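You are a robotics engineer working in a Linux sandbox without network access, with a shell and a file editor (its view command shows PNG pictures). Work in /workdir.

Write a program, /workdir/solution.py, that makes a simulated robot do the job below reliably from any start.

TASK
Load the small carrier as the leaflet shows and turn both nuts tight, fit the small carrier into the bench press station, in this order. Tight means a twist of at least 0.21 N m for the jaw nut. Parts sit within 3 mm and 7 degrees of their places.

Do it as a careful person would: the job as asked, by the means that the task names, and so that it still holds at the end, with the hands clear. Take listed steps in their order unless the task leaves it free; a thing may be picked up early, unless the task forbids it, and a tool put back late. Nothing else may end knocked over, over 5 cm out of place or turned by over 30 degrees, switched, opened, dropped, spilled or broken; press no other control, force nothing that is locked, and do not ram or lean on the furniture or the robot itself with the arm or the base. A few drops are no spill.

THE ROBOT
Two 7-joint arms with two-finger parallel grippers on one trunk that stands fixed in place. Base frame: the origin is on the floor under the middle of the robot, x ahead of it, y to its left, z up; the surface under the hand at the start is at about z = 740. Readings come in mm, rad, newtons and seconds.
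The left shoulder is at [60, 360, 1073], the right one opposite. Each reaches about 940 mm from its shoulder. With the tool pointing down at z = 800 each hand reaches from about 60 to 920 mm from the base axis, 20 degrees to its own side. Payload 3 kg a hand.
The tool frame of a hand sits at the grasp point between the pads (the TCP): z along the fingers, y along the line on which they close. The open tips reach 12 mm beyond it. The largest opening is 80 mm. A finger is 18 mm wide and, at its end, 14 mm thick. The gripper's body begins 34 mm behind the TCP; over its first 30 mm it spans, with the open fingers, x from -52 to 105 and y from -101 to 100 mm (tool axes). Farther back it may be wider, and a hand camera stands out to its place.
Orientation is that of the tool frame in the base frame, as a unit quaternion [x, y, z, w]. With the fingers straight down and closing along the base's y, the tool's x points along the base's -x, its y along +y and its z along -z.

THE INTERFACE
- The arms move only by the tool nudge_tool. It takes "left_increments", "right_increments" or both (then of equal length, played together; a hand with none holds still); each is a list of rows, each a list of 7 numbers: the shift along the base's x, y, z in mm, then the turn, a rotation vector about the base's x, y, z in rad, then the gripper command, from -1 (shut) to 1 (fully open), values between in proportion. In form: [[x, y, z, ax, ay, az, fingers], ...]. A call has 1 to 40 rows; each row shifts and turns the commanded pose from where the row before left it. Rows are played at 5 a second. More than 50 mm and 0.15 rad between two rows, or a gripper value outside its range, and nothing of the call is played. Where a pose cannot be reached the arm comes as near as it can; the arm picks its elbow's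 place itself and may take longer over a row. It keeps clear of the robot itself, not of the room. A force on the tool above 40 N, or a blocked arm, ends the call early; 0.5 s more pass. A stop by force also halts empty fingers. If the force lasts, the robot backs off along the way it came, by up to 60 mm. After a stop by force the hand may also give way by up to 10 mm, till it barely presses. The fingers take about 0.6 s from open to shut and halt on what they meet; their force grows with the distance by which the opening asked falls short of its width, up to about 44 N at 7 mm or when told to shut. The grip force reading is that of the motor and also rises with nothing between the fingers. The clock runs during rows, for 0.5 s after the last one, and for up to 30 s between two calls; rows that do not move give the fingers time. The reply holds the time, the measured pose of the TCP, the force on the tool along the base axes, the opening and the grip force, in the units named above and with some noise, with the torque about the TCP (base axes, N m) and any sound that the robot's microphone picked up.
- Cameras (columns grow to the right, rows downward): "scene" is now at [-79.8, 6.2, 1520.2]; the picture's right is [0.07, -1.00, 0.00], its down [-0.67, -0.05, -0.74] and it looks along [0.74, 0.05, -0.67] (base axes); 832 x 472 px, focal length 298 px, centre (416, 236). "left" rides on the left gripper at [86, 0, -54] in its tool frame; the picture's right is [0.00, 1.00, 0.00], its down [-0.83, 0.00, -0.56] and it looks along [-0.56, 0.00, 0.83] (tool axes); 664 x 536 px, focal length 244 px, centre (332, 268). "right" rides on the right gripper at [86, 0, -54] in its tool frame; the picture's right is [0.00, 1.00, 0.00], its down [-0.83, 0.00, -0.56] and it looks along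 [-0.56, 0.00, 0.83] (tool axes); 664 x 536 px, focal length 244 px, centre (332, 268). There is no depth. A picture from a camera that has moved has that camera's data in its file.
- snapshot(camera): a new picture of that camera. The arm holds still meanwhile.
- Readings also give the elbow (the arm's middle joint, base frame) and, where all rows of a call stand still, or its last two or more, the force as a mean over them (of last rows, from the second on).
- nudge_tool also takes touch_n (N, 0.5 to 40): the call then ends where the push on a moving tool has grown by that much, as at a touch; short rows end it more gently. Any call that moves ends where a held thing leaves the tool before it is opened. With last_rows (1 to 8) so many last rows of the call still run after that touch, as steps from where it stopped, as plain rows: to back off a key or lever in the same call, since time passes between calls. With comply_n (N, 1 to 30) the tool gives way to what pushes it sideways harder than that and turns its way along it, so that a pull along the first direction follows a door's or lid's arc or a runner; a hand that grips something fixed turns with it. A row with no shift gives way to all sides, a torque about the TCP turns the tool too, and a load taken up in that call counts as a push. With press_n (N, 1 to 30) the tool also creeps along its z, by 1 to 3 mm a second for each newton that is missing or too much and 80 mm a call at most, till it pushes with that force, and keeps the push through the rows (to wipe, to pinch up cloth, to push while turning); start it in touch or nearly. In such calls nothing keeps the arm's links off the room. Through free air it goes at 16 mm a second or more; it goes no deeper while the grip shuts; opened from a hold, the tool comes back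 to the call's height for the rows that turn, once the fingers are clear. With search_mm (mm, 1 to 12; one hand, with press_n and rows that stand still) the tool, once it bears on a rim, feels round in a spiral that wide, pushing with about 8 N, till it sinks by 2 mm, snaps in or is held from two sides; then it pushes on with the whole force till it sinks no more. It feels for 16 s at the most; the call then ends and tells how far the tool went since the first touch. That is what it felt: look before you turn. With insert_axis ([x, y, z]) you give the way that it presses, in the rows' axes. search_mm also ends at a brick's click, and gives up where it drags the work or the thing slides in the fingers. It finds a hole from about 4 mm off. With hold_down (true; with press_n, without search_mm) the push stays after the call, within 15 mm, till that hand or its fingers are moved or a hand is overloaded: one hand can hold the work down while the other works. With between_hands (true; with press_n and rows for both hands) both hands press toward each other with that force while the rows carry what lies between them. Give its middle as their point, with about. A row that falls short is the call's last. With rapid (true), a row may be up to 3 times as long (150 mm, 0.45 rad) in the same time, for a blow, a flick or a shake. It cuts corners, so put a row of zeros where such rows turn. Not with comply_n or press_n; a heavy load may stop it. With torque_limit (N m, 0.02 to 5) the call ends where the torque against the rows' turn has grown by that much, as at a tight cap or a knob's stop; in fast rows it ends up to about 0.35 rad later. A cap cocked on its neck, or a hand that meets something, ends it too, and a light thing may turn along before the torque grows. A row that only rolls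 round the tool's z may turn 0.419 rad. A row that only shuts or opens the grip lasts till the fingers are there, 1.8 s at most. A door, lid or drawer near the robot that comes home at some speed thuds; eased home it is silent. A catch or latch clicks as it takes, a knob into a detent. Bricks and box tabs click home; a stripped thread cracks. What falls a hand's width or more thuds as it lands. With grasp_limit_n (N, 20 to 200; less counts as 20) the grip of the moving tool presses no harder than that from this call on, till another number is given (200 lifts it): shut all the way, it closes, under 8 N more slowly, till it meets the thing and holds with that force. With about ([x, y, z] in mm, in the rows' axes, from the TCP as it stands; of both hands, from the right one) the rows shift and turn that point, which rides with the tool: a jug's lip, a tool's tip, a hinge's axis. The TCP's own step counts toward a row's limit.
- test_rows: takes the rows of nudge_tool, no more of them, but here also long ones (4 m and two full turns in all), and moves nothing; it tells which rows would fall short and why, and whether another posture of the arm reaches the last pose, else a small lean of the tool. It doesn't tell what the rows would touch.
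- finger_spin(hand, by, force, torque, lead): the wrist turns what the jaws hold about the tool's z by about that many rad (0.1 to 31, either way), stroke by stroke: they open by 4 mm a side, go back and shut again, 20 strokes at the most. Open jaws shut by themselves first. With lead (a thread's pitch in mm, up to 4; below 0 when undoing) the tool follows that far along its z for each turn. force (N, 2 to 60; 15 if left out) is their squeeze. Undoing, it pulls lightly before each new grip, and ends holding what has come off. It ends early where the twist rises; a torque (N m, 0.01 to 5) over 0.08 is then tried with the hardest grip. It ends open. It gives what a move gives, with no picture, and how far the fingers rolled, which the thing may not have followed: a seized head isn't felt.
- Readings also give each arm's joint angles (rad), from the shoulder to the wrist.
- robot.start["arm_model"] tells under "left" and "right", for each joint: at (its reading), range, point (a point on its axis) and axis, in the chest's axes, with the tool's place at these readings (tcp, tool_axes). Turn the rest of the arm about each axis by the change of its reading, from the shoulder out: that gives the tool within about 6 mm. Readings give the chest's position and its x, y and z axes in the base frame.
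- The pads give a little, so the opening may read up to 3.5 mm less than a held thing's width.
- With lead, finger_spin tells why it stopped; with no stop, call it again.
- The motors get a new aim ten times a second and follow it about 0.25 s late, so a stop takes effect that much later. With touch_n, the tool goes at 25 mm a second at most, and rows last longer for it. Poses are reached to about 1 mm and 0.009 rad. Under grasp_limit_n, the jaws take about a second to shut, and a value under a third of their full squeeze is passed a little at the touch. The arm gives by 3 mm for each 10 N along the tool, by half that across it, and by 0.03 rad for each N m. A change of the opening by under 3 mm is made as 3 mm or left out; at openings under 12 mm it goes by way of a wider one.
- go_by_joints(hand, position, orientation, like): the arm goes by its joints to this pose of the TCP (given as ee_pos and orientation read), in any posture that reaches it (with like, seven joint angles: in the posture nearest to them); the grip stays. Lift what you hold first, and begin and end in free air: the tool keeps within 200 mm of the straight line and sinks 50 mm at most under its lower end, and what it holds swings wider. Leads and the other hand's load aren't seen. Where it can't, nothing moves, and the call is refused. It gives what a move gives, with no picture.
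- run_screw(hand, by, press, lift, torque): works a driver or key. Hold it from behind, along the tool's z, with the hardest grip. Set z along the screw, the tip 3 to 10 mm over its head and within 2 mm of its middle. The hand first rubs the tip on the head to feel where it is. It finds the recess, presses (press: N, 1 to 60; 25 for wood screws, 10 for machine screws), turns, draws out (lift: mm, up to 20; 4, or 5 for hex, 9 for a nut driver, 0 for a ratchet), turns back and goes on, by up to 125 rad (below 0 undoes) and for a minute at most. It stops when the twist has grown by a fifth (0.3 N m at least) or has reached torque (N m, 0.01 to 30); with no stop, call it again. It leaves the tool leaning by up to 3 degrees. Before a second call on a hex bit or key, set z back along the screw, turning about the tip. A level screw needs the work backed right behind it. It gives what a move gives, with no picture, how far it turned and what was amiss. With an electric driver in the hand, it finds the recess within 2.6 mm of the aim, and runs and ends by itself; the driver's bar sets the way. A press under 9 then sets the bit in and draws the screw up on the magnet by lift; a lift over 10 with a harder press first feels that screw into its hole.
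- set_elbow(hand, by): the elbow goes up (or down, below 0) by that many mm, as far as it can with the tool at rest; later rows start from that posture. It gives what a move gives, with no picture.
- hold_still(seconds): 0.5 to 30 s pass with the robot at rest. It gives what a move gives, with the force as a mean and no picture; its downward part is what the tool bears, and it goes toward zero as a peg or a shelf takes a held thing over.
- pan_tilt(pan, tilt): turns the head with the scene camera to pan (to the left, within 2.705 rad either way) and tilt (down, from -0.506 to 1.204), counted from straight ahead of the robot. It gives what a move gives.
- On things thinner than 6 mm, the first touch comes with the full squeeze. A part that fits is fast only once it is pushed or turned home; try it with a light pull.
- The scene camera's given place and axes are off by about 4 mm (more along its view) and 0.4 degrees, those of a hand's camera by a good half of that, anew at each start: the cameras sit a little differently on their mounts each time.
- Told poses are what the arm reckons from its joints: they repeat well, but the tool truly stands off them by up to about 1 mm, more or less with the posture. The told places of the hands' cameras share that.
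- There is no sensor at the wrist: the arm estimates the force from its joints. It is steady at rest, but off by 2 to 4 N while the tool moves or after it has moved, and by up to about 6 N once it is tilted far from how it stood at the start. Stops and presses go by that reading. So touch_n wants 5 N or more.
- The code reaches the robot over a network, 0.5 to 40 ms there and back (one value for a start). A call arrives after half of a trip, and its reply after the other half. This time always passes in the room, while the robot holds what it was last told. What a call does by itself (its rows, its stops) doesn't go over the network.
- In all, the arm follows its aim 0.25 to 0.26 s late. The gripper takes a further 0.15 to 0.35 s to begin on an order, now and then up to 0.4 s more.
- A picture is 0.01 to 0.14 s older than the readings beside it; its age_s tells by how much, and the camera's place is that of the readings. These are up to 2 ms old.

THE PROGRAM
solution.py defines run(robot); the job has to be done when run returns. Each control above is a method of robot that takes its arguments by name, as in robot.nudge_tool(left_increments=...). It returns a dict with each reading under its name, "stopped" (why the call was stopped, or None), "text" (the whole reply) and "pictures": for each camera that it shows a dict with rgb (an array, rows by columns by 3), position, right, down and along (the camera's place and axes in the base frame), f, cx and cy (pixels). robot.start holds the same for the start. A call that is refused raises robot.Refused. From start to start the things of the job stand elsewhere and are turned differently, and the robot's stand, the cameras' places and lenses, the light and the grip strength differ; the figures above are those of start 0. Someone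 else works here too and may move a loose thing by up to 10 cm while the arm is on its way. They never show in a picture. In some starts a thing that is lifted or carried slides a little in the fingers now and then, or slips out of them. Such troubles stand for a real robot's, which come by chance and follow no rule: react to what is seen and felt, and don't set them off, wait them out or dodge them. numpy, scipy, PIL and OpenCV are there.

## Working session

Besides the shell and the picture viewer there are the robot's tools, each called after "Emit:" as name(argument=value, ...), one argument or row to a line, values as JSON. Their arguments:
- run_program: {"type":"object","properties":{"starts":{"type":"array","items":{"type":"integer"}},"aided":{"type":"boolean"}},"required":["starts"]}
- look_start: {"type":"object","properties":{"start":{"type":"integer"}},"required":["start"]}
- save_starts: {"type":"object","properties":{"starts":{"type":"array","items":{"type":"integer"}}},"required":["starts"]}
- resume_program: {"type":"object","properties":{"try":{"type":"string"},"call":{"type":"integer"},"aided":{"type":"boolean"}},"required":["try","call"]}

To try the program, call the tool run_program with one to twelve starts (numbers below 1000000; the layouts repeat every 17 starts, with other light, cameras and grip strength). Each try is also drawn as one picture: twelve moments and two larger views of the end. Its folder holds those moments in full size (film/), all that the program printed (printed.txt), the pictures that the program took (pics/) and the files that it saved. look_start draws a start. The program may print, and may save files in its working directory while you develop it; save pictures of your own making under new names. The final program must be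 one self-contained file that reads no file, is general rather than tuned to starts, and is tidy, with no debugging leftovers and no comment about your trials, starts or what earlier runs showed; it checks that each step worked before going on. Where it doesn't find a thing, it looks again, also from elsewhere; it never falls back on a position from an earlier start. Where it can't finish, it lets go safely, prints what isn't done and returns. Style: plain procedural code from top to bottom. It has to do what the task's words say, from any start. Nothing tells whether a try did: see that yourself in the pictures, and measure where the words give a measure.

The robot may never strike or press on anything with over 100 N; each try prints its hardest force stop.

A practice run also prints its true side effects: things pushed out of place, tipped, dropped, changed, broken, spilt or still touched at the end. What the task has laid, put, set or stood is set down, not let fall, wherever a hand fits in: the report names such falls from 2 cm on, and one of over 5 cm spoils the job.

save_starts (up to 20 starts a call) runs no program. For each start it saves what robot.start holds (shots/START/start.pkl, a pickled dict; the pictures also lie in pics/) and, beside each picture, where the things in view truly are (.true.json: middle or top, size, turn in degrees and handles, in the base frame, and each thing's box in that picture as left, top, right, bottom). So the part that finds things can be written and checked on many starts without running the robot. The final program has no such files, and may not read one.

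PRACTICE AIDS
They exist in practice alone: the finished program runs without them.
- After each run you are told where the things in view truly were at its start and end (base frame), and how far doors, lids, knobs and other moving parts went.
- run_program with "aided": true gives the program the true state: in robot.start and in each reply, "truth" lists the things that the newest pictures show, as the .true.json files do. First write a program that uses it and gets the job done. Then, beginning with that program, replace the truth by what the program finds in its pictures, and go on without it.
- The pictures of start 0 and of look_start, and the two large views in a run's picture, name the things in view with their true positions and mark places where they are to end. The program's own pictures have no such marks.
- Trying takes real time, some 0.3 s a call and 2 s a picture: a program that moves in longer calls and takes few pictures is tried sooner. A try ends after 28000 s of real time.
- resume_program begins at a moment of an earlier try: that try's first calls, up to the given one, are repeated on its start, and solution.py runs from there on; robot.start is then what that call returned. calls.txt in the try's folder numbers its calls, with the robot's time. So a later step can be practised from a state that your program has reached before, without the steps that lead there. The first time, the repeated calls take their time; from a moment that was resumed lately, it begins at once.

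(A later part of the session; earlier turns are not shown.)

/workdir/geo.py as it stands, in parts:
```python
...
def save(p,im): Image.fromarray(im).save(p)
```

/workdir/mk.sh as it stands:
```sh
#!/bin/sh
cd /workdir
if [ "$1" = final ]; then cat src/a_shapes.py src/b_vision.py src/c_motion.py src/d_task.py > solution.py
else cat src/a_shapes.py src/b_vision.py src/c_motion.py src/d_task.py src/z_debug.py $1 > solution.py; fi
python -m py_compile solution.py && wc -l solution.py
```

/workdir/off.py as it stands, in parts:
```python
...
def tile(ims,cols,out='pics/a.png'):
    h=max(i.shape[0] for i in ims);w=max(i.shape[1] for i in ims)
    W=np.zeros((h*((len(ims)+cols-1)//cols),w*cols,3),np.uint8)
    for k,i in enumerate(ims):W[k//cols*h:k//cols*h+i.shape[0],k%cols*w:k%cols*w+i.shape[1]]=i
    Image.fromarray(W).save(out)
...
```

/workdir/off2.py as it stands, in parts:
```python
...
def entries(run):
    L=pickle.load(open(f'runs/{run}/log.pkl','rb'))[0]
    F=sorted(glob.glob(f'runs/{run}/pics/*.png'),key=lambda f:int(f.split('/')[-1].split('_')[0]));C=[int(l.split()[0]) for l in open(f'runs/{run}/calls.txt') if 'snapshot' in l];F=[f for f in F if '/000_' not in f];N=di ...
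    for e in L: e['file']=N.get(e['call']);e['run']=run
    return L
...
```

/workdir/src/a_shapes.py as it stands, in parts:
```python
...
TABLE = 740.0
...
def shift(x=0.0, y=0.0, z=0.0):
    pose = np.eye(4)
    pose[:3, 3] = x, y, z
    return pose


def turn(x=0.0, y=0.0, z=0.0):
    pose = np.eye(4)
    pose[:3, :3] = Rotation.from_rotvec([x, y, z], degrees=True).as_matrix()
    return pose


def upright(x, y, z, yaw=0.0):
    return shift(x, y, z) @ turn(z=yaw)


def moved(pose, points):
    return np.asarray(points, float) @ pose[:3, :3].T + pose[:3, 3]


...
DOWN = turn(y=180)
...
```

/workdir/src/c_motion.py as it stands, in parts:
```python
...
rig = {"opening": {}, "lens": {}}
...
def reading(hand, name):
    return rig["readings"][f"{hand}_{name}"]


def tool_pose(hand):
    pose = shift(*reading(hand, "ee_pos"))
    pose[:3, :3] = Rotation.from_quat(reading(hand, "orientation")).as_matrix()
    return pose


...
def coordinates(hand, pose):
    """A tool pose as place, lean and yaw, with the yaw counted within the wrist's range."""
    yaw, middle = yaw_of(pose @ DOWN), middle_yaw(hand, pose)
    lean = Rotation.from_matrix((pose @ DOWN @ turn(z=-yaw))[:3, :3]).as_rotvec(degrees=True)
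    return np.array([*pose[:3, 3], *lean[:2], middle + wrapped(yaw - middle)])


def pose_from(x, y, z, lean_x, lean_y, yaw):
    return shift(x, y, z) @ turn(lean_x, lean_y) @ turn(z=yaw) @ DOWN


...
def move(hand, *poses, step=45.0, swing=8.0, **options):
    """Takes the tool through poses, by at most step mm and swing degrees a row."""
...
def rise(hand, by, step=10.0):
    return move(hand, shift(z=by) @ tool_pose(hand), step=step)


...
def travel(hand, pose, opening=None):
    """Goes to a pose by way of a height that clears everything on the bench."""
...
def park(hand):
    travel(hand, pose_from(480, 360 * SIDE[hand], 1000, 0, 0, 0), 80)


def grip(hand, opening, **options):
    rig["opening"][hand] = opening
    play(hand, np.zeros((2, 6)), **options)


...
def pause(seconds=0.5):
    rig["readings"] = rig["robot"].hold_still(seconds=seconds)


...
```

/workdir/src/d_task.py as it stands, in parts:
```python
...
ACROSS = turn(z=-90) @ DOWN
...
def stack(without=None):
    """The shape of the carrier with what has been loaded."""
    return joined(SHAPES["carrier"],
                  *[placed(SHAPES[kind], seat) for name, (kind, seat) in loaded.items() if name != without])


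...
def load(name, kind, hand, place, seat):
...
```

```bash
cd /workdir && cat > src/_x4.py <<'EOF'


def _run(robot):
    robot = robot.r
    rig.update(robot=robot, readings=robot.start, opening={"left": 80, "right": 80})
    hand = "left"
    park("right")
    travel(hand, pose_from(690, 380, 975, 0, 14, 0))
    def truth(name, near, snap=True):
        o = robot.snapshot(camera=hand) if snap else rig["readings"]
        L = [t for t in o["truth"] if t["name"] == name]
        return min(L, key=lambda t: np.linalg.norm(np.array(t["centre"]) - near)) if L else None
    t = truth("side plate", np.array([700, 300, 760]))
    home = upright(*t["centre"][:2], t["foot_top_z"][0], t["yaw"] + 90)
    grasp = home @ shift(0, 0, 25) @ ACROSS
    travel(hand, shift(z=40) @ grasp, 22)
    line = []
    for n in range(14):
        move(hand, grasp, step=10)
        grip(hand, 0)
        t = truth("side plate", grasp[:3, 3])
        last = tool_pose(hand)[2, 3] - t["centre"][2]
        way = [shift(z=z) @ grasp for z in (10, 25, 50, 90, 130)] + [shift(-20 * k, -60 * k, 130) @ grasp for k in (1, 2, 3, 4)] + [shift(-80, -240, 100) @ grasp, shift(z=130) @ grasp, shift(z=20) @ grasp]
        for k, p in enumerate(way):
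            ok = move(hand, p, step=10 if k < 2 else 35)
            t = truth("side plate", tool_pose(hand)[:3, 3] - (0, 0, last), snap=False)
            now = tool_pose(hand)[2, 3] - t["centre"][2] if t else -99
            if abs(now - last) > 1.4 or not ok:
                print("lift", n, "leg", k, "t %.0f" % rig["readings"]["t"], "slid %.1f" % (now - last), "tilt", t and t["tilt"], "w", reading(hand, "grip_width"), reading(hand, "gripper_force"), "" if ok else "STOP")
                last = now
            if reading(hand, "grip_width") < 2:
                pause(1)
                print("lost", truth("side plate", tool_pose(hand)[:3, 3]))
                break
        if reading(hand, "grip_width") < 2:
            t = truth("side plate", home[:3, 3])
            if np.linalg.norm(np.array(t["centre"]) - moved(home, (0, 0, 23))) > 3:
                return
            travel(hand, shift(z=40) @ grasp, 22)
            continue
        move(hand, shift(z=-1) @ grasp, step=4, touch_n=7)
        grip(hand, 22)
        rise(hand, 30)
    print("done", n)
EOF
./mk.sh src/_x4.py
```

```text
1104 solution.py
```

Emit:
run_program(
  starts=[18,20,32,25,1,21],
  aided=true,
)

```text
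start 18: the program ran to its end; ended at 285 s after 256 calls; force stops 0; side effects: none; picture: runs/022_start18/film.png
truly, at the start (base frame, mm): small carrier middle [653.0, 122.0, 789.0], turned -89.0 degrees; carrier dowel middle [652.0, 483.0, 757.0], turned -105.0 degrees; side plate middle [704.0, 444.0, 767.0], turned -105.0 degrees; carrier dowel middle [641.0, 440.0, 757.0], turned -105.0 degrees; side plate middle [678.0, 347.0, 767.0], turned -105.0 degrees; nylon pad middle [777.0, 309.0, 758.0], turned -105.0 degrees; finned head middle [808.0, 429.0, 781.0], turned -105.0 degrees; clamp jaw middle [769.0, -145.0, 763.0], turned -107.0 degrees; short guide middle [667.0, -45.0, 764.0], turned -107.0 degrees; guide drift middle [641.0, -129.0, 761.0], turned -107.0 degrees; short guide middle [654.0, -87.0, 764.0], turned -107.0 degrees; guide drift middle [628.0, -171.0, 761.0], turned -107.0 degrees; jaw nut middle [717.0, -87.0, 765.0], turned -107.0 degrees; jaw nut middle [693.0, -164.0, 765.0], turned -107.0 degrees; bench press station top [910.0, 90.0, 770.0], turned -90.0 degrees; jaw board middle [710.0, -127.0, 752.0], turned -107.0 degrees
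truly, at the end (base frame, mm): small carrier middle [653.0, 122.0, 789.0], turned -89.0 degrees; side plate middle [704.0, 444.0, 767.0], turned -105.0 degrees; carrier dowel middle [641.0, 440.0, 757.0], turned -105.0 degrees; side plate middle [678.0, 346.0, 772.0], turned -105.0 degrees; nylon pad middle [777.0, 309.0, 758.0], turned -105.0 degrees; finned head middle [808.0, 429.0, 781.0], turned -105.0 degrees; clamp jaw middle [769.0, -145.0, 763.0], turned -107.0 degrees; short guide middle [667.0, -45.0, 764.0], turned -107.0 degrees; guide drift middle [641.0, -129.0, 761.0], turned -107.0 degrees; short guide middle [654.0, -87.0, 764.0], turned -107.0 degrees; guide drift middle [628.0, -171.0, 761.0], turned -107.0 degrees; jaw nut middle [717.0, -87.0, 765.0], turned -107.0 degrees; jaw nut middle [693.0, -164.0, 765.0], turned -107.0 degrees; bench press station top [910.0, 90.0, 770.0], turned -90.0 degrees; head board middle [734.0, 384.0, 747.0], turned -105.0 degrees; carrier leaflet middle [1004.0, 496.0, 873.0], turned -90.0 degrees
lift 6 leg 0 t 130 slid 9.1 tilt 12 w 5.3 0.0 
lift 13 leg 0 t 268 slid 9.2 tilt 13 w 4.7 36.1 
done 13
 284.8 c0 RETURNED

start 20: the program ran to its end; ended at 172 s after 157 calls; force stops 0; side effects: none; picture: runs/022_start20/film.png
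truly, at the start (base frame, mm): small carrier middle [668.0, 92.0, 789.0], turned -86.0 degrees; carrier dowel middle [648.0, 437.0, 757.0], turned -98.0 degrees; side plate middle [705.0, 405.0, 767.0], turned -98.0 degrees; carrier dowel middle [642.0, 393.0, 757.0], turned -98.0 degrees; side plate middle [691.0, 305.0, 767.0], turned -98.0 degrees; nylon pad middle [794.0, 280.0, 758.0], turned -98.0 degrees; finned head middle [810.0, 402.0, 781.0], turned -98.0 degrees; clamp jaw middle [743.0, -135.0, 763.0], turned -98.0 degrees; short guide middle [626.0, -52.0, 764.0], turned -98.0 degrees; guide drift middle [614.0, -139.0, 761.0], turned -98.0 degrees; short guide middle [620.0, -95.0, 764.0], turned -98.0 degrees; guide drift middle [608.0, -182.0, 761.0], turned -98.0 degrees; jaw nut middle [682.0, -86.0, 765.0], turned -98.0 degrees; jaw nut middle [671.0, -165.0, 765.0], turned -98.0 degrees; bench press station top [910.0, 90.0, 770.0], turned -90.0 degrees; head board middle [743.0, 349.0, 747.0], turned -98.0 degrees
truly, at the end (base frame, mm): small carrier middle [668.0, 92.0, 789.0], turned -86.0 degrees; side plate middle [704.0, 405.0, 767.0], turned -98.0 degrees; carrier dowel middle [642.0, 393.0, 757.0], turned -98.0 degrees; side plate middle [679.0, 307.0, 772.0], turned -99.0 degrees; nylon pad middle [794.0, 280.0, 758.0], turned -98.0 degrees; finned head middle [810.0, 402.0, 781.0], turned -98.0 degrees; clamp jaw middle [743.0, -135.0, 763.0], turned -98.0 degrees; short guide middle [626.0, -52.0, 764.0], turned -98.0 degrees; guide drift middle [614.0, -139.0, 761.0], turned -98.0 degrees; short guide middle [620.0, -95.0, 764.0], turned -98.0 degrees; guide drift middle [608.0, -182.0, 761.0], turned -98.0 degrees; jaw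 nut middle [682.0, -86.0, 765.0], turned -98.0 degrees; jaw nut middle [671.0, -165.0, 765.0], turned -98.0 degrees; bench press station top [910.0, 90.0, 770.0], turned -90.0 degrees; head board middle [742.0, 349.0, 747.0], turned -98.0 degrees; carrier leaflet middle [1043.0, 485.0, 873.0], turned -81.0 degrees
lift 8 leg 2 t 171 slid 44.8 tilt 36 w 0.0 33.4 STOP
lost {'name': 'side plate', 'centre': [679.0, 307.0, 772.0], 'size': [50.0, 5.0, 46.0], 'yaw': -99.0, 'tilt': 36, 'foot_top_z': [750.0, 793.0]}
 172.3 c0 RETURNED

start 32: the program ran to its end; ended at 137 s after 123 calls; force stops 0; side effects: none; picture: runs/022_start32/film.png
truly, at the start (base frame, mm): small carrier middle [707.0, 98.0, 789.0], turned -102.0 degrees; carrier dowel middle [664.0, 510.0, 757.0], turned -115.0 degrees; side plate middle [707.0, 462.0, 767.0], turned -115.0 degrees; carrier dowel middle [645.0, 470.0, 757.0], turned -115.0 degrees; side plate middle [665.0, 372.0, 767.0], turned -115.0 degrees; nylon pad middle [755.0, 316.0, 758.0], turned -115.0 degrees; finned head middle [808.0, 428.0, 781.0], turned -115.0 degrees; clamp jaw middle [868.0, -174.0, 763.0], turned -99.0 degrees; short guide middle [752.0, -90.0, 764.0], turned -99.0 degrees; guide drift middle [739.0, -177.0, 761.0], turned -99.0 degrees; short guide middle [746.0, -134.0, 764.0], turned -99.0 degrees; guide drift middle [733.0, -221.0, 761.0], turned -99.0 degrees; jaw nut middle [808.0, -125.0, 765.0], turned -99.0 degrees; jaw nut middle [796.0, -204.0, 765.0], turned -99.0 degrees; bench press station top [910.0, 90.0, 770.0], turned -90.0 degrees
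truly, at the end (base frame, mm): small carrier middle [707.0, 98.0, 789.0], turned -102.0 degrees; carrier dowel middle [664.0, 510.0, 757.0], turned -115.0 degrees; side plate middle [707.0, 462.0, 767.0], turned -115.0 degrees; carrier dowel middle [645.0, 470.0, 757.0], turned -115.0 degrees; side plate middle [655.0, 358.0, 756.0], turned -169.0 degrees; nylon pad middle [755.0, 316.0, 758.0], turned -115.0 degrees; finned head middle [808.0, 428.0, 781.0], turned -115.0 degrees; clamp jaw middle [868.0, -174.0, 763.0], turned -99.0 degrees; short guide middle [752.0, -90.0, 764.0], turned -99.0 degrees; guide drift middle [739.0, -177.0, 761.0], turned -99.0 degrees; short guide middle [746.0, -134.0, 764.0], turned -99.0 degrees; guide drift middle [733.0, -221.0, 761.0], turned -99.0 degrees; jaw nut middle [808.0, -125.0, 765.0], turned -99.0 degrees; jaw nut middle [796.0, -204.0, 765.0], turned -99.0 degrees; bench press station top [910.0, 90.0, 770.0], turned -90.0 degrees; head board middle [727.0, 398.0, 747.0], turned -115.0 degrees
lift 6 leg 4 t 136 slid 142.2 tilt 90 w 0.0 28.7 STOP
lost {'name': 'side plate', 'centre': [655.0, 358.0, 756.0], 'size': [50.0, 5.0, 46.0], 'yaw': -169.0, 'tilt': 90, 'foot_top_z': [754.0, 759.0]}
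 137.3 c0 RETURNED

start 25: the program ran to its end; ended at 282 s after 256 calls; force stops 0; side effects: none; picture: runs/022_start25/film.png
truly, at the start (base frame, mm): small carrier middle [677.0, 41.0, 789.0], turned -93.0 degrees; carrier dowel middle [615.0, 440.0, 757.0], turned -73.0 degrees; side plate middle [679.0, 433.0, 767.0], turned -73.0 degrees; carrier dowel middle [628.0, 396.0, 757.0], turned -73.0 degrees; side plate middle [708.0, 337.0, 767.0], turned -73.0 degrees; nylon pad middle [812.0, 356.0, 758.0], turned -73.0 degrees; finned head middle [776.0, 475.0, 781.0], turned -73.0 degrees; clamp jaw middle [873.0, -210.0, 763.0], turned -112.0 degrees; short guide middle [779.0, -102.0, 764.0], turned -112.0 degrees; guide drift middle [746.0, -183.0, 761.0], turned -112.0 degrees; short guide middle [762.0, -142.0, 764.0], turned -112.0 degrees; guide drift middle [730.0, -224.0, 761.0], turned -112.0 degrees; jaw nut middle [825.0, -148.0, 765.0], turned -112.0 degrees; jaw nut middle [795.0, -222.0, 765.0], turned -112.0 degrees; bench press station top [910.0, 90.0, 770.0], turned -90.0 degrees; jaw board middle [815.0, -187.0, 752.0], turned -112.0 degrees
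truly, at the end (base frame, mm): small carrier middle [677.0, 41.0, 789.0], turned -93.0 degrees; side plate middle [679.0, 433.0, 767.0], turned -73.0 degrees; carrier dowel middle [628.0, 396.0, 757.0], turned -73.0 degrees; side plate middle [709.0, 336.0, 767.0], turned -73.0 degrees; nylon pad middle [812.0, 356.0, 758.0], turned -73.0 degrees; finned head middle [776.0, 475.0, 781.0], turned -73.0 degrees; clamp jaw middle [873.0, -210.0, 763.0], turned -112.0 degrees; guide drift middle [746.0, -183.0, 761.0], turned -112.0 degrees; guide drift middle [730.0, -224.0, 761.0], turned -112.0 degrees; jaw nut middle [825.0, -148.0, 765.0], turned -112.0 degrees; jaw nut middle [795.0, -222.0, 765.0], turned -112.0 degrees; bench press station top [910.0, 90.0, 770.0], turned -90.0 degrees; head board middle [737.0, 398.0, 747.0], turned -73.0 degrees; carrier leaflet middle [1035.0, 501.0, 873.0], turned -84.0 degrees
done 13
 281.7 c0 RETURNED

start 1: the program ran to its end; ended at 287 s after 256 calls; force stops 0; side effects: none; picture: runs/022_start1/film.png
truly, at the start (base frame, mm): small carrier middle [653.0, 122.0, 789.0], turned -89.0 degrees; carrier dowel middle [652.0, 483.0, 757.0], turned -105.0 degrees; side plate middle [703.0, 444.0, 767.0], turned -105.0 degrees; carrier dowel middle [640.0, 440.0, 757.0], turned -105.0 degrees; side plate middle [678.0, 347.0, 767.0], turned -105.0 degrees; nylon pad middle [777.0, 309.0, 758.0], turned -105.0 degrees; finned head middle [808.0, 429.0, 781.0], turned -105.0 degrees; clamp jaw middle [769.0, -145.0, 763.0], turned -107.0 degrees; short guide middle [667.0, -44.0, 764.0], turned -107.0 degrees; guide drift middle [641.0, -128.0, 761.0], turned -107.0 degrees; short guide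 middle [654.0, -86.0, 764.0], turned -107.0 degrees; guide drift middle [628.0, -170.0, 761.0], turned -107.0 degrees; jaw nut middle [717.0, -87.0, 765.0], turned -107.0 degrees; jaw nut middle [693.0, -163.0, 765.0], turned -107.0 degrees; bench press station top [910.0, 90.0, 770.0], turned -90.0 degrees; jaw board middle [710.0, -127.0, 752.0], turned -107.0 degrees
truly, at the end (base frame, mm): small carrier middle [653.0, 122.0, 789.0], turned -89.0 degrees; side plate middle [703.0, 444.0, 767.0], turned -105.0 degrees; carrier dowel middle [640.0, 440.0, 757.0], turned -105.0 degrees; side plate middle [678.0, 347.0, 767.0], turned -105.0 degrees; nylon pad middle [777.0, 309.0, 758.0], turned -105.0 degrees; finned head middle [808.0, 429.0, 781.0], turned -105.0 degrees; clamp jaw middle [769.0, -145.0, 763.0], turned -107.0 degrees; short guide middle [667.0, -44.0, 764.0], turned -107.0 degrees; guide drift middle [641.0, -128.0, 761.0], turned -107.0 degrees; short guide middle [654.0, -86.0, 764.0], turned -107.0 degrees; guide drift middle [628.0, -170.0, 761.0], turned -107.0 degrees; jaw nut middle [717.0, -87.0, 765.0], turned -107.0 degrees; jaw nut middle [693.0, -163.0, 765.0], turned -107.0 degrees; bench press station top [910.0, 90.0, 770.0], turned -90.0 degrees; head board middle [734.0, 384.0, 747.0], turned -105.0 degrees; carrier leaflet middle [1004.0, 497.0, 873.0], turned -90.0 degrees
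done 13
 287.2 c0 RETURNED

start 21: the program ran to its end; ended at 275 s after 256 calls; force stops 0; side effects: none; picture: runs/022_start21/film.png
truly, at the start (base frame, mm): small carrier middle [673.0, 50.0, 789.0], turned -93.0 degrees; carrier dowel middle [595.0, 427.0, 757.0], turned -99.0 degrees; side plate middle [650.0, 393.0, 767.0], turned -99.0 degrees; carrier dowel middle [588.0, 383.0, 757.0], turned -99.0 degrees; side plate middle [635.0, 294.0, 767.0], turned -99.0 degrees; nylon pad middle [736.0, 266.0, 758.0], turned -99.0 degrees; finned head middle [756.0, 388.0, 781.0], turned -99.0 degrees; clamp jaw middle [736.0, -150.0, 763.0], turned -92.0 degrees; short guide middle [611.0, -80.0, 764.0], turned -92.0 degrees; guide drift middle [608.0, -168.0, 761.0], turned -92.0 degrees; short guide middle [610.0, -124.0, 764.0], turned -92.0 degrees; guide drift middle [607.0, -212.0, 761.0], turned -92.0 degrees; jaw nut middle [670.0, -108.0, 765.0], turned -92.0 degrees; jaw nut middle [667.0, -188.0, 765.0], turned -92.0 degrees; bench press station top [910.0, 90.0, 770.0], turned -90.0 degrees; jaw board middle [674.0, -148.0, 752.0], turned -92.0 degrees
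truly, at the end (base frame, mm): small carrier middle [673.0, 50.0, 789.0], turned -93.0 degrees; carrier dowel middle [595.0, 427.0, 757.0], turned -99.0 degrees; side plate middle [650.0, 393.0, 767.0], turned -99.0 degrees; carrier dowel middle [588.0, 383.0, 757.0], turned -99.0 degrees; side plate middle [635.0, 292.0, 771.0], turned -100.0 degrees; nylon pad middle [736.0, 266.0, 758.0], turned -99.0 degrees; finned head middle [756.0, 388.0, 781.0], turned -99.0 degrees; clamp jaw middle [736.0, -150.0, 763.0], turned -92.0 degrees; short guide middle [611.0, -80.0, 764.0], turned -92.0 degrees; guide drift middle [608.0, -168.0, 761.0], turned -92.0 degrees; short guide middle [610.0, -124.0, 764.0], turned -92.0 degrees; guide drift middle [607.0, -212.0, 761.0], turned -92.0 degrees; jaw nut middle [670.0, -108.0, 765.0], turned -92.0 degrees; jaw nut middle [667.0, -188.0, 765.0], turned -92.0 degrees; bench press station top [910.0, 90.0, 770.0], turned -90.0 degrees; head board middle [687.0, 336.0, 747.0], turned -99.0 degrees
lift 1 leg 11 t 42 slid 9.1 tilt 0 w 4.6 41.5 
lift 9 leg 1 t 184 slid 25.8 tilt 1 w 4.6 39.8 
done 13
 274.8 c0 RETURNED
```

```bash
cd /workdir && cat > src/_x5.py <<'EOF'


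def _run(robot):
    robot = robot.r
    rig.update(robot=robot, readings=robot.start, opening={"left": 80, "right": 80})
    hand = "left"
    park("right")
    def truth(name, near=(0, 0, 0), snap=True):
        o = robot.snapshot(camera=hand) if snap else rig["readings"]
        L = [t for t in o["truth"] if t["name"] == name]
        return min(L, key=lambda t: np.linalg.norm(np.array(t["centre"]) - near)) if L else None
    travel(hand, pose_from(690, 380, 975, 0, 14, 0))
    t = truth("head board"); print(t)
    board = upright(*t["centre"][:2], TABLE, t["yaw"] + 90)
    # push the board's near edge
    p = board @ shift(-150, -40, 16) @ turn(z=90) @ DOWN
    travel(hand, shift(z=40) @ p, 0)
    move(hand, p, step=10, touch_n=8)
    for n in (5, 12, 25):
        move(hand, board @ shift(-130, -40, 16) @ turn(z=90) @ DOWN, step=2, touch_n=n)
        print("pushed", n, reading(hand, "ee_pos"), reading(hand, "ft_force"), rig["readings"]["stopped"], truth("head board", snap=False))
        move(hand, p)
    # support function, leaning along y
    for lean in (0, 20, 30, 35, 40, 45, -30, -45, -50, -55, -60, -65):
        yaw = -90 if lean >= 0 else 90
        p = pose_from(700, 575, 800, -abs(lean), 0, yaw)
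        if lean in (0, -30):
            travel(hand, pose_from(700, 575, 900, 0, 0, yaw), 30)
        move(hand, p, step=20)
        err = coordinates(hand, tool_pose(hand)) - coordinates(hand, p)
        move(hand, shift(z=-58) @ p, step=3, touch_n=6)
        print("lean", lean, "tool x", tool_pose(hand)[:3, 0], "err", err, "z", reading(hand, "ee_pos"), reading(hand, "ft_torque"), bool(rig["readings"]["stopped"]), np.degrees(reading(hand, "joint angles")))
        if lean in (45, -60):
            robot.pan_tilt(pan=0.55, tilt=0.7); robot.snapshot(camera="scene"); robot.snapshot(camera="left")
        move(hand, p, step=20)
EOF
./mk.sh src/_x5.py; python - <<'EOF'
import json,glob
print(open(glob.glob('/workdir/shots/1/pics/*scene*.true.json')[0]).read()[:300])
EOF
```

```text
1095 solution.py
{"time_s": 0.0, "things": [{"name": "small carrier", "centre": [653.0, 122.0, 789.0], "size": [160.0, 207.0, 98.0], "yaw": -89.0, "tilt": 0, "foot_top_z": [740.0, 838.0], "handles": [[592.0, 121.0, 763.0]], "box": [407, 213, 467, 282]}, {"name": "carrier dowel", "centre": [652.0, 483.0, 757.0], "siz
```

Emit:
run_program(
  starts=[1],
  aided=true,
)

```text
start 1: the program ran to its end; ended at 105 s after 55 calls; force stops 0; side effects: none; picture: runs/023_start1/film.png
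truly, at the start (base frame, mm): small carrier middle [653.0, 122.0, 789.0], turned -89.0 degrees; carrier dowel middle [652.0, 483.0, 757.0], turned -105.0 degrees; side plate middle [703.0, 444.0, 767.0], turned -105.0 degrees; carrier dowel middle [640.0, 440.0, 757.0], turned -105.0 degrees; side plate middle [678.0, 347.0, 767.0], turned -105.0 degrees; nylon pad middle [777.0, 309.0, 758.0], turned -105.0 degrees; finned head middle [808.0, 429.0, 781.0], turned -105.0 degrees; clamp jaw middle [769.0, -145.0, 763.0], turned -107.0 degrees; short guide middle [667.0, -44.0, 764.0], turned -107.0 degrees; guide drift middle [641.0, -128.0, 761.0], turned -107.0 degrees; short guide middle [654.0, -86.0, 764.0], turned -107.0 degrees; guide drift middle [628.0, -170.0, 761.0], turned -107.0 degrees; jaw nut middle [717.0, -87.0, 765.0], turned -107.0 degrees; jaw nut middle [693.0, -163.0, 765.0], turned -107.0 degrees; bench press station top [910.0, 90.0, 770.0], turned -90.0 degrees; jaw board middle [710.0, -127.0, 752.0], turned -107.0 degrees
truly, at the end (base frame, mm): small carrier middle [653.0, 122.0, 789.0], turned -89.0 degrees; carrier dowel middle [658.0, 481.0, 757.0], turned -104.0 degrees; side plate middle [711.0, 442.0, 767.0], turned -104.0 degrees; carrier dowel middle [648.0, 437.0, 757.0], turned -104.0 degrees; side plate middle [687.0, 345.0, 767.0], turned -104.0 degrees; nylon pad middle [786.0, 308.0, 758.0], turned -104.0 degrees; finned head middle [815.0, 429.0, 781.0], turned -104.0 degrees; clamp jaw middle [769.0, -145.0, 763.0], turned -107.0 degrees; short guide middle [667.0, -44.0, 764.0], turned -107.0 degrees; guide drift middle [641.0, -128.0, 761.0], turned -107.0 degrees; short guide middle [654.0, -86.0, 764.0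], turned -107.0 degrees; guide drift middle [628.0, -170.0, 761.0], turned -107.0 degrees; jaw nut middle [717.0, -87.0, 765.0], turned -107.0 degrees; jaw nut middle [693.0, -163.0, 765.0], turned -107.0 degrees; bench press station top [910.0, 90.0, 770.0], turned -90.0 degrees; head board middle [742.0, 383.0, 747.0], turned -104.0 degrees
, 1.1] stopped in row 8 (left hand): the force on the tool changed by as much as was asked; the commanded pose now lies on the row's line, as far along as the tool got {'name': 'head board', 'centre': [734.0, 384.0, 747.0], 'size': [250.0, 260.0, 14.0], 'yaw': -105.0, 'tilt': 0, 'foot_top_z': [740.0, 754.0]}
pushed 25 [594.5, 379.2, 756.8] [-9.0, 1.7, 3.8] None {'name': 'head board', 'centre': [742.0, 383.0, 747.0], 'size': [250.0, 260.0, 14.0], 'yaw': -104.0, 'tilt': 0, 'foot_top_z': [740.0, 754.0]}
lean 0 tool x [ 0.  1. -0.] err [-0.3 -0.6  0.2 -0.1 -0.4  0.3] z [700.2, 574.8, 752.9] [0.16, -0.03, -0.13] True [ -25.2   49.2    7.2   94.5   -8.9   36.9 -103.4]
lean 20 tool x [ 0.   0.9 -0.3] err [ 0.7 -0.2  0.8  0.2 -0.1 -0.1] z [700.8, 574.8, 754.7] [0.31, -0.08, 0.08] True [ -37.3   54.3   18.3   86.6    4.3   49.3 -118.3]
lean 30 tool x [-0.   0.9 -0.5] err [-0.1 -1.4  1.  -0.2  0.1 -0.2] z [699.8, 576.5, 755.1] [0.24, 0.0, -0.03] True [ -41.7   58.4   22.1   81.1    9.    57.2 -123.1]
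lean 35 tool x [ 0.   0.8 -0.6] err [ 0.1  0.8  0.9 -0.3  0.   0.2] z [700.2, 575.2, 755.3] [0.04, 0.02, 0.02] True [ -43.6   60.9   24.    77.8   11.2   61.5 -125.1]
lean 40 tool x [-0.   0.8 -0.6] err [ 0.3 -0.5  0.9 -0.   0.  -0.1] z [700.8, 574.9, 763.7] [0.45, -0.1, 0.02] True [ -45.    62.7   25.4   74.5   12.9   66.5 -125.9]
lean 45 tool x [ 0.   0.7 -0.7] err [-0.1 -0.2  0.7  0.1  0.  -0.1] z [699.6, 574.5, 773.7] [0.09, -0.02, 0.1] True [ -46.7   64.6   27.2   71.5   15.    71.6 -126.9]
lean -30 tool x [ 0.  -0.9  0.5] err [-0.3 -0.7  0.1  0.   0.1 -0.5] z [699.2, 575.1, 755.4] [0.11, 0.13, -0.16] True [-23.7  55.6  -1.3  80.2  32.3  61.9  45.5]
lean -45 tool x [-0.  -0.7  0.7] err [ 0.2  1.2 -0.4  0.4  0.2  0. ] z [700.4, 574.6, 755.2] [0.28, -0.13, -0.03] True [-30.4  63.3   3.   68.6  36.9  76.5  43.2]
lean -50 tool x [ 0.  -0.6  0.8] err [ 0.7 -0.5  0.6 -0.2 -0.2  0.2] z [700.9, 573.8, 755.0] [0.2, -0.1, 0.02] True [-32.4  66.6   4.6  64.   38.4  81.3  43.4]
lean -55 tool x [ 0.  -0.6  0.8] err [-0.3 -0.1  1.9  0.4  0.   0.1] z [699.4, 575.6, 757.2] [0.41, -0.13, -0.05] True [-34.4  70.    6.   59.1  39.5  86.6  43.7]
lean -60 tool x [-0.  -0.5  0.9] err [ 0.3  0.8  0.8 -0.2  0.3 -0.4] z [700.4, 574.9, 762.7] [-0.06, 0.08, -0.12] True [-35.9  73.6   7.6  53.5  40.4  91.9  44.8]
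lean -65 tool x [ 0.  -0.4  0.9] err [ 1.1 -0.3 -0.3  0.3 -0.1  0.1] z [699.0, 575.2, 767.9] [0.33, -0.07, -0.26] True [-37.5  76.7   9.3  49.1  41.8  96.3  46.2]
 105.1 c0 RETURNED
```

```bash
cd /workdir && ls shots | tr '\n' ' '; cat off.py; python - <<'EOF'
import json,glob,numpy as np,cv2
from PIL import Image
tiles=[]
for s in (0,3,5,8,11,15):
    f=glob.glob(f'/workdir/shots/{s}/pics/*scene.png')[0]
    j=json.load(open(f[:-4]+'.json'))
    if s==0: print(j)
    im=np.array(Image.open(f).convert('RGB'))
    xs=np.arange(1200,400,-3.);ys=np.arange(900,-600,-3.)
    X,Y=np.meshgrid(xs,ys,indexing='ij')
    P=np.stack([X,Y,0*X+740],-1)-np.array(j['position'])
    u=j['cx']+j['f']*(P@j['right'])/(P@j['along']);v=j['cy']+j['f']*(P@j['down'])/(P@j['along'])
    t=cv2.remap(im,u.astype('f')-.5,v.astype('f')-.5,cv2.INTER_CUBIC)
    for y in range(-500,900,100):
        c=int((900-y)/3);cv2.line(t,(c,0),(c,8),(255,0,0));cv2.putText(t,str(y),(c-12,20),0,.3,(255,0,0))
    for x in range(500,1200,100):
        r=int((1200-x)/3);cv2.line(t,(0,r),(8,r),(255,0,0));cv2.putText(t,str(x),(10,r+3),0,.3,(255,0,0))
    tiles.append(t)
Image.fromarray(np.vstack([np.hstack(tiles[:3]),np.hstack(tiles[3:])])).save('/workdir/pics/a.png')
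EOF
```

```text
0 1 10 11 12 13 14 15 16 2 3 4 5 6 7 8 9 import glob,json,pickle,time
from PIL import Image
exec(open('src/a_shapes.py').read()+open('src/b_vision.py').read())
np.set_printoptions(precision=2,suppress=True,linewidth=170)
def loadview(f,lens=None,opening=80,solids=()):
    c=json.load(open(f.replace('.png','.json')));T=np.eye(4)
    T[:3,:3]=Rotation.from_matrix(np.stack([c['right'],c['down'],c['along']],1)).as_matrix();T[:3,3]=c['position']
    tool=T@inverse(LENS)
    return dict(rgb=np.array(Image.open(f).convert('RGB')).astype(np.float32),f=c['f'],centre=np.array([c['cx'],c['cy']]),tool=tool,camera=tool@(LENS if lens is None else lens),solids=placed(finger_solids(opening),tool)['solids']+list(solids))
def overlay(view,shape,pose,size=330,g=0.7):
    l,p,n=seen_edges(view,shape,pose);uv=pixels(view,p);k=in_picture(view,uv);uv=uv[k];n=n[k]
    if len(uv)==0: return np.zeros((size,size,3),np.uint8)
    off,cl=edge_offsets(view,uv,n,2)
    c=(uv.min(0)+uv.max(0))/2;half=(uv.max(0)-uv.min(0)).max()/2*1.08+8;s=size/2/half
    M=np.array([[-s,0,size/2-0.5+s*(c[0]-0.5)],[0,-s,size/2-0.5+s*(c[1]-0.5)]])
    im=cv2.warpAffine((255*(view['rgb']/255)**g).astype(np.uint8),M,(size,size),flags=cv2.INTER_CUBIC)
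    for a,o,q in zip(uv,off,cl):
        x=M@[a[0]-.5,a[1]-.5,1];cv2.circle(im,(int(round(x[0])),int(round(x[1]))),1,(0,255,0) if abs(o)<1 and q>.25 else (255,0,0),-1)
    return im
def tile(ims,cols,out='pics/a.png'):
    h=max(i.shape[0] for i in ims);w=max(i.shape[1] for i in ims)
    W=np.zeros((h*((len(ims)+cols-1)//cols),w*cols,3),np.uint8)
    for k,i in enumerate(ims):W[k//cols*h:k//cols*h+i.shape[0],k%cols*w:k%cols*w+i.shape[1]]=i
    Image.fromarray(W).save(out)
def truths(st):
    out=[]
    for f in glob.glob(f'shots/{st%17}/pics/*.true.json'):
        for t in json.load(open(f))['things']:
            if not any(o['name']==t['name'] and o.get('centre')==t.get('centre') for o in out): out.append(t)
    return out
{'position': [-79.8, 6.2, 1520.2], 'right': [0.074, -0.9973, 0.0], 'down': [-0.6702, -0.0497, -0.7405], 'along': [0.7385, 0.0548, -0.672], 'f': 297.5, 'cx': 416.0, 'cy': 236.0, 'age_s': 0.08}
```

View /workdir/pics/a.png

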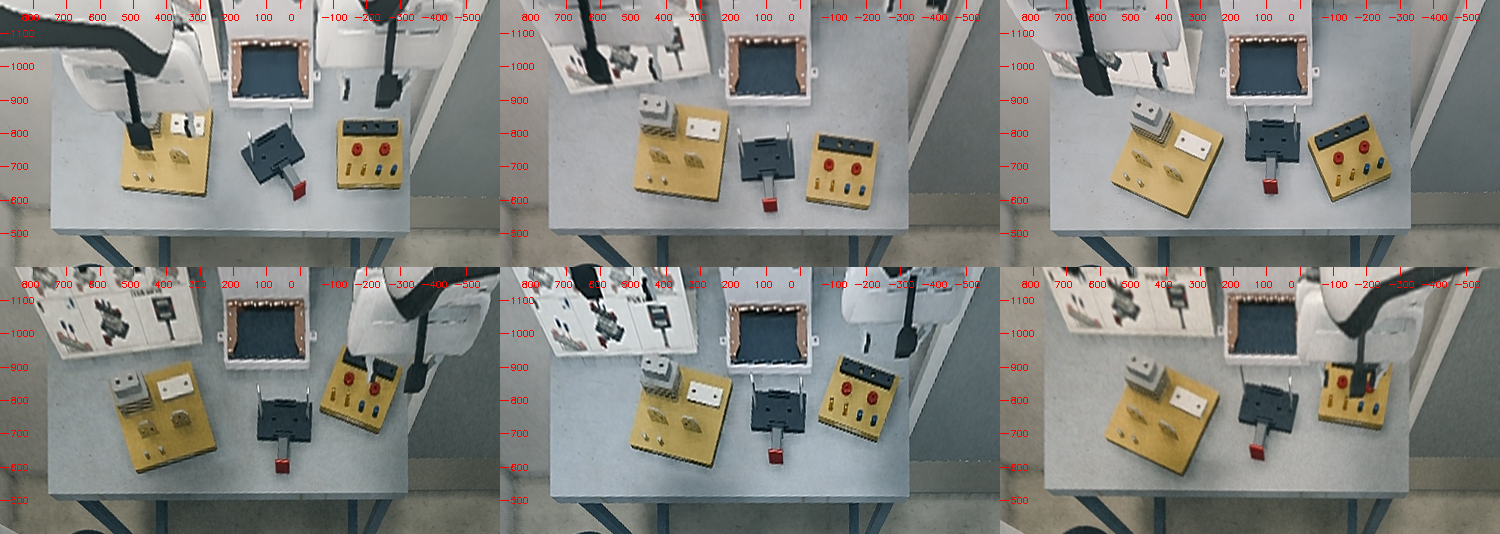

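```bash
cd /workdir && cat > t9.py <<'EOF'
from off2 import *
L=entries('018_start25')
ims=[]
seen=set()
for e in L:
    if e['by']=='over_part' and e['kind'] in('head','guide','drift') and e['call'] not in seen:
        seen.add(e['call']); print(e['kind'],e['file'])
        ims.append(np.array(Image.open(e['file']).convert('RGB'))[:450])
ims.append(np.array(Image.open('runs/018_start25/pics/555_right.png').convert('RGB'))[:450])
ims.append(np.array(Image.open('runs/018_start25/pics/540_left.png').convert('RGB'))[:450])
tile([ims[0],ims[1],ims[-2],ims[-1]],2)
EOF
python t9.py; ls runs/022_start32/pics | tail -3
```

```text
head runs/018_start25/pics/146_left.png
guide runs/018_start25/pics/464_right.png
guide runs/018_start25/pics/483_right.png
drift runs/018_start25/pics/502_right.png
drift runs/018_start25/pics/520_right.png
144_left.png
145_left.json
145_left.png
```

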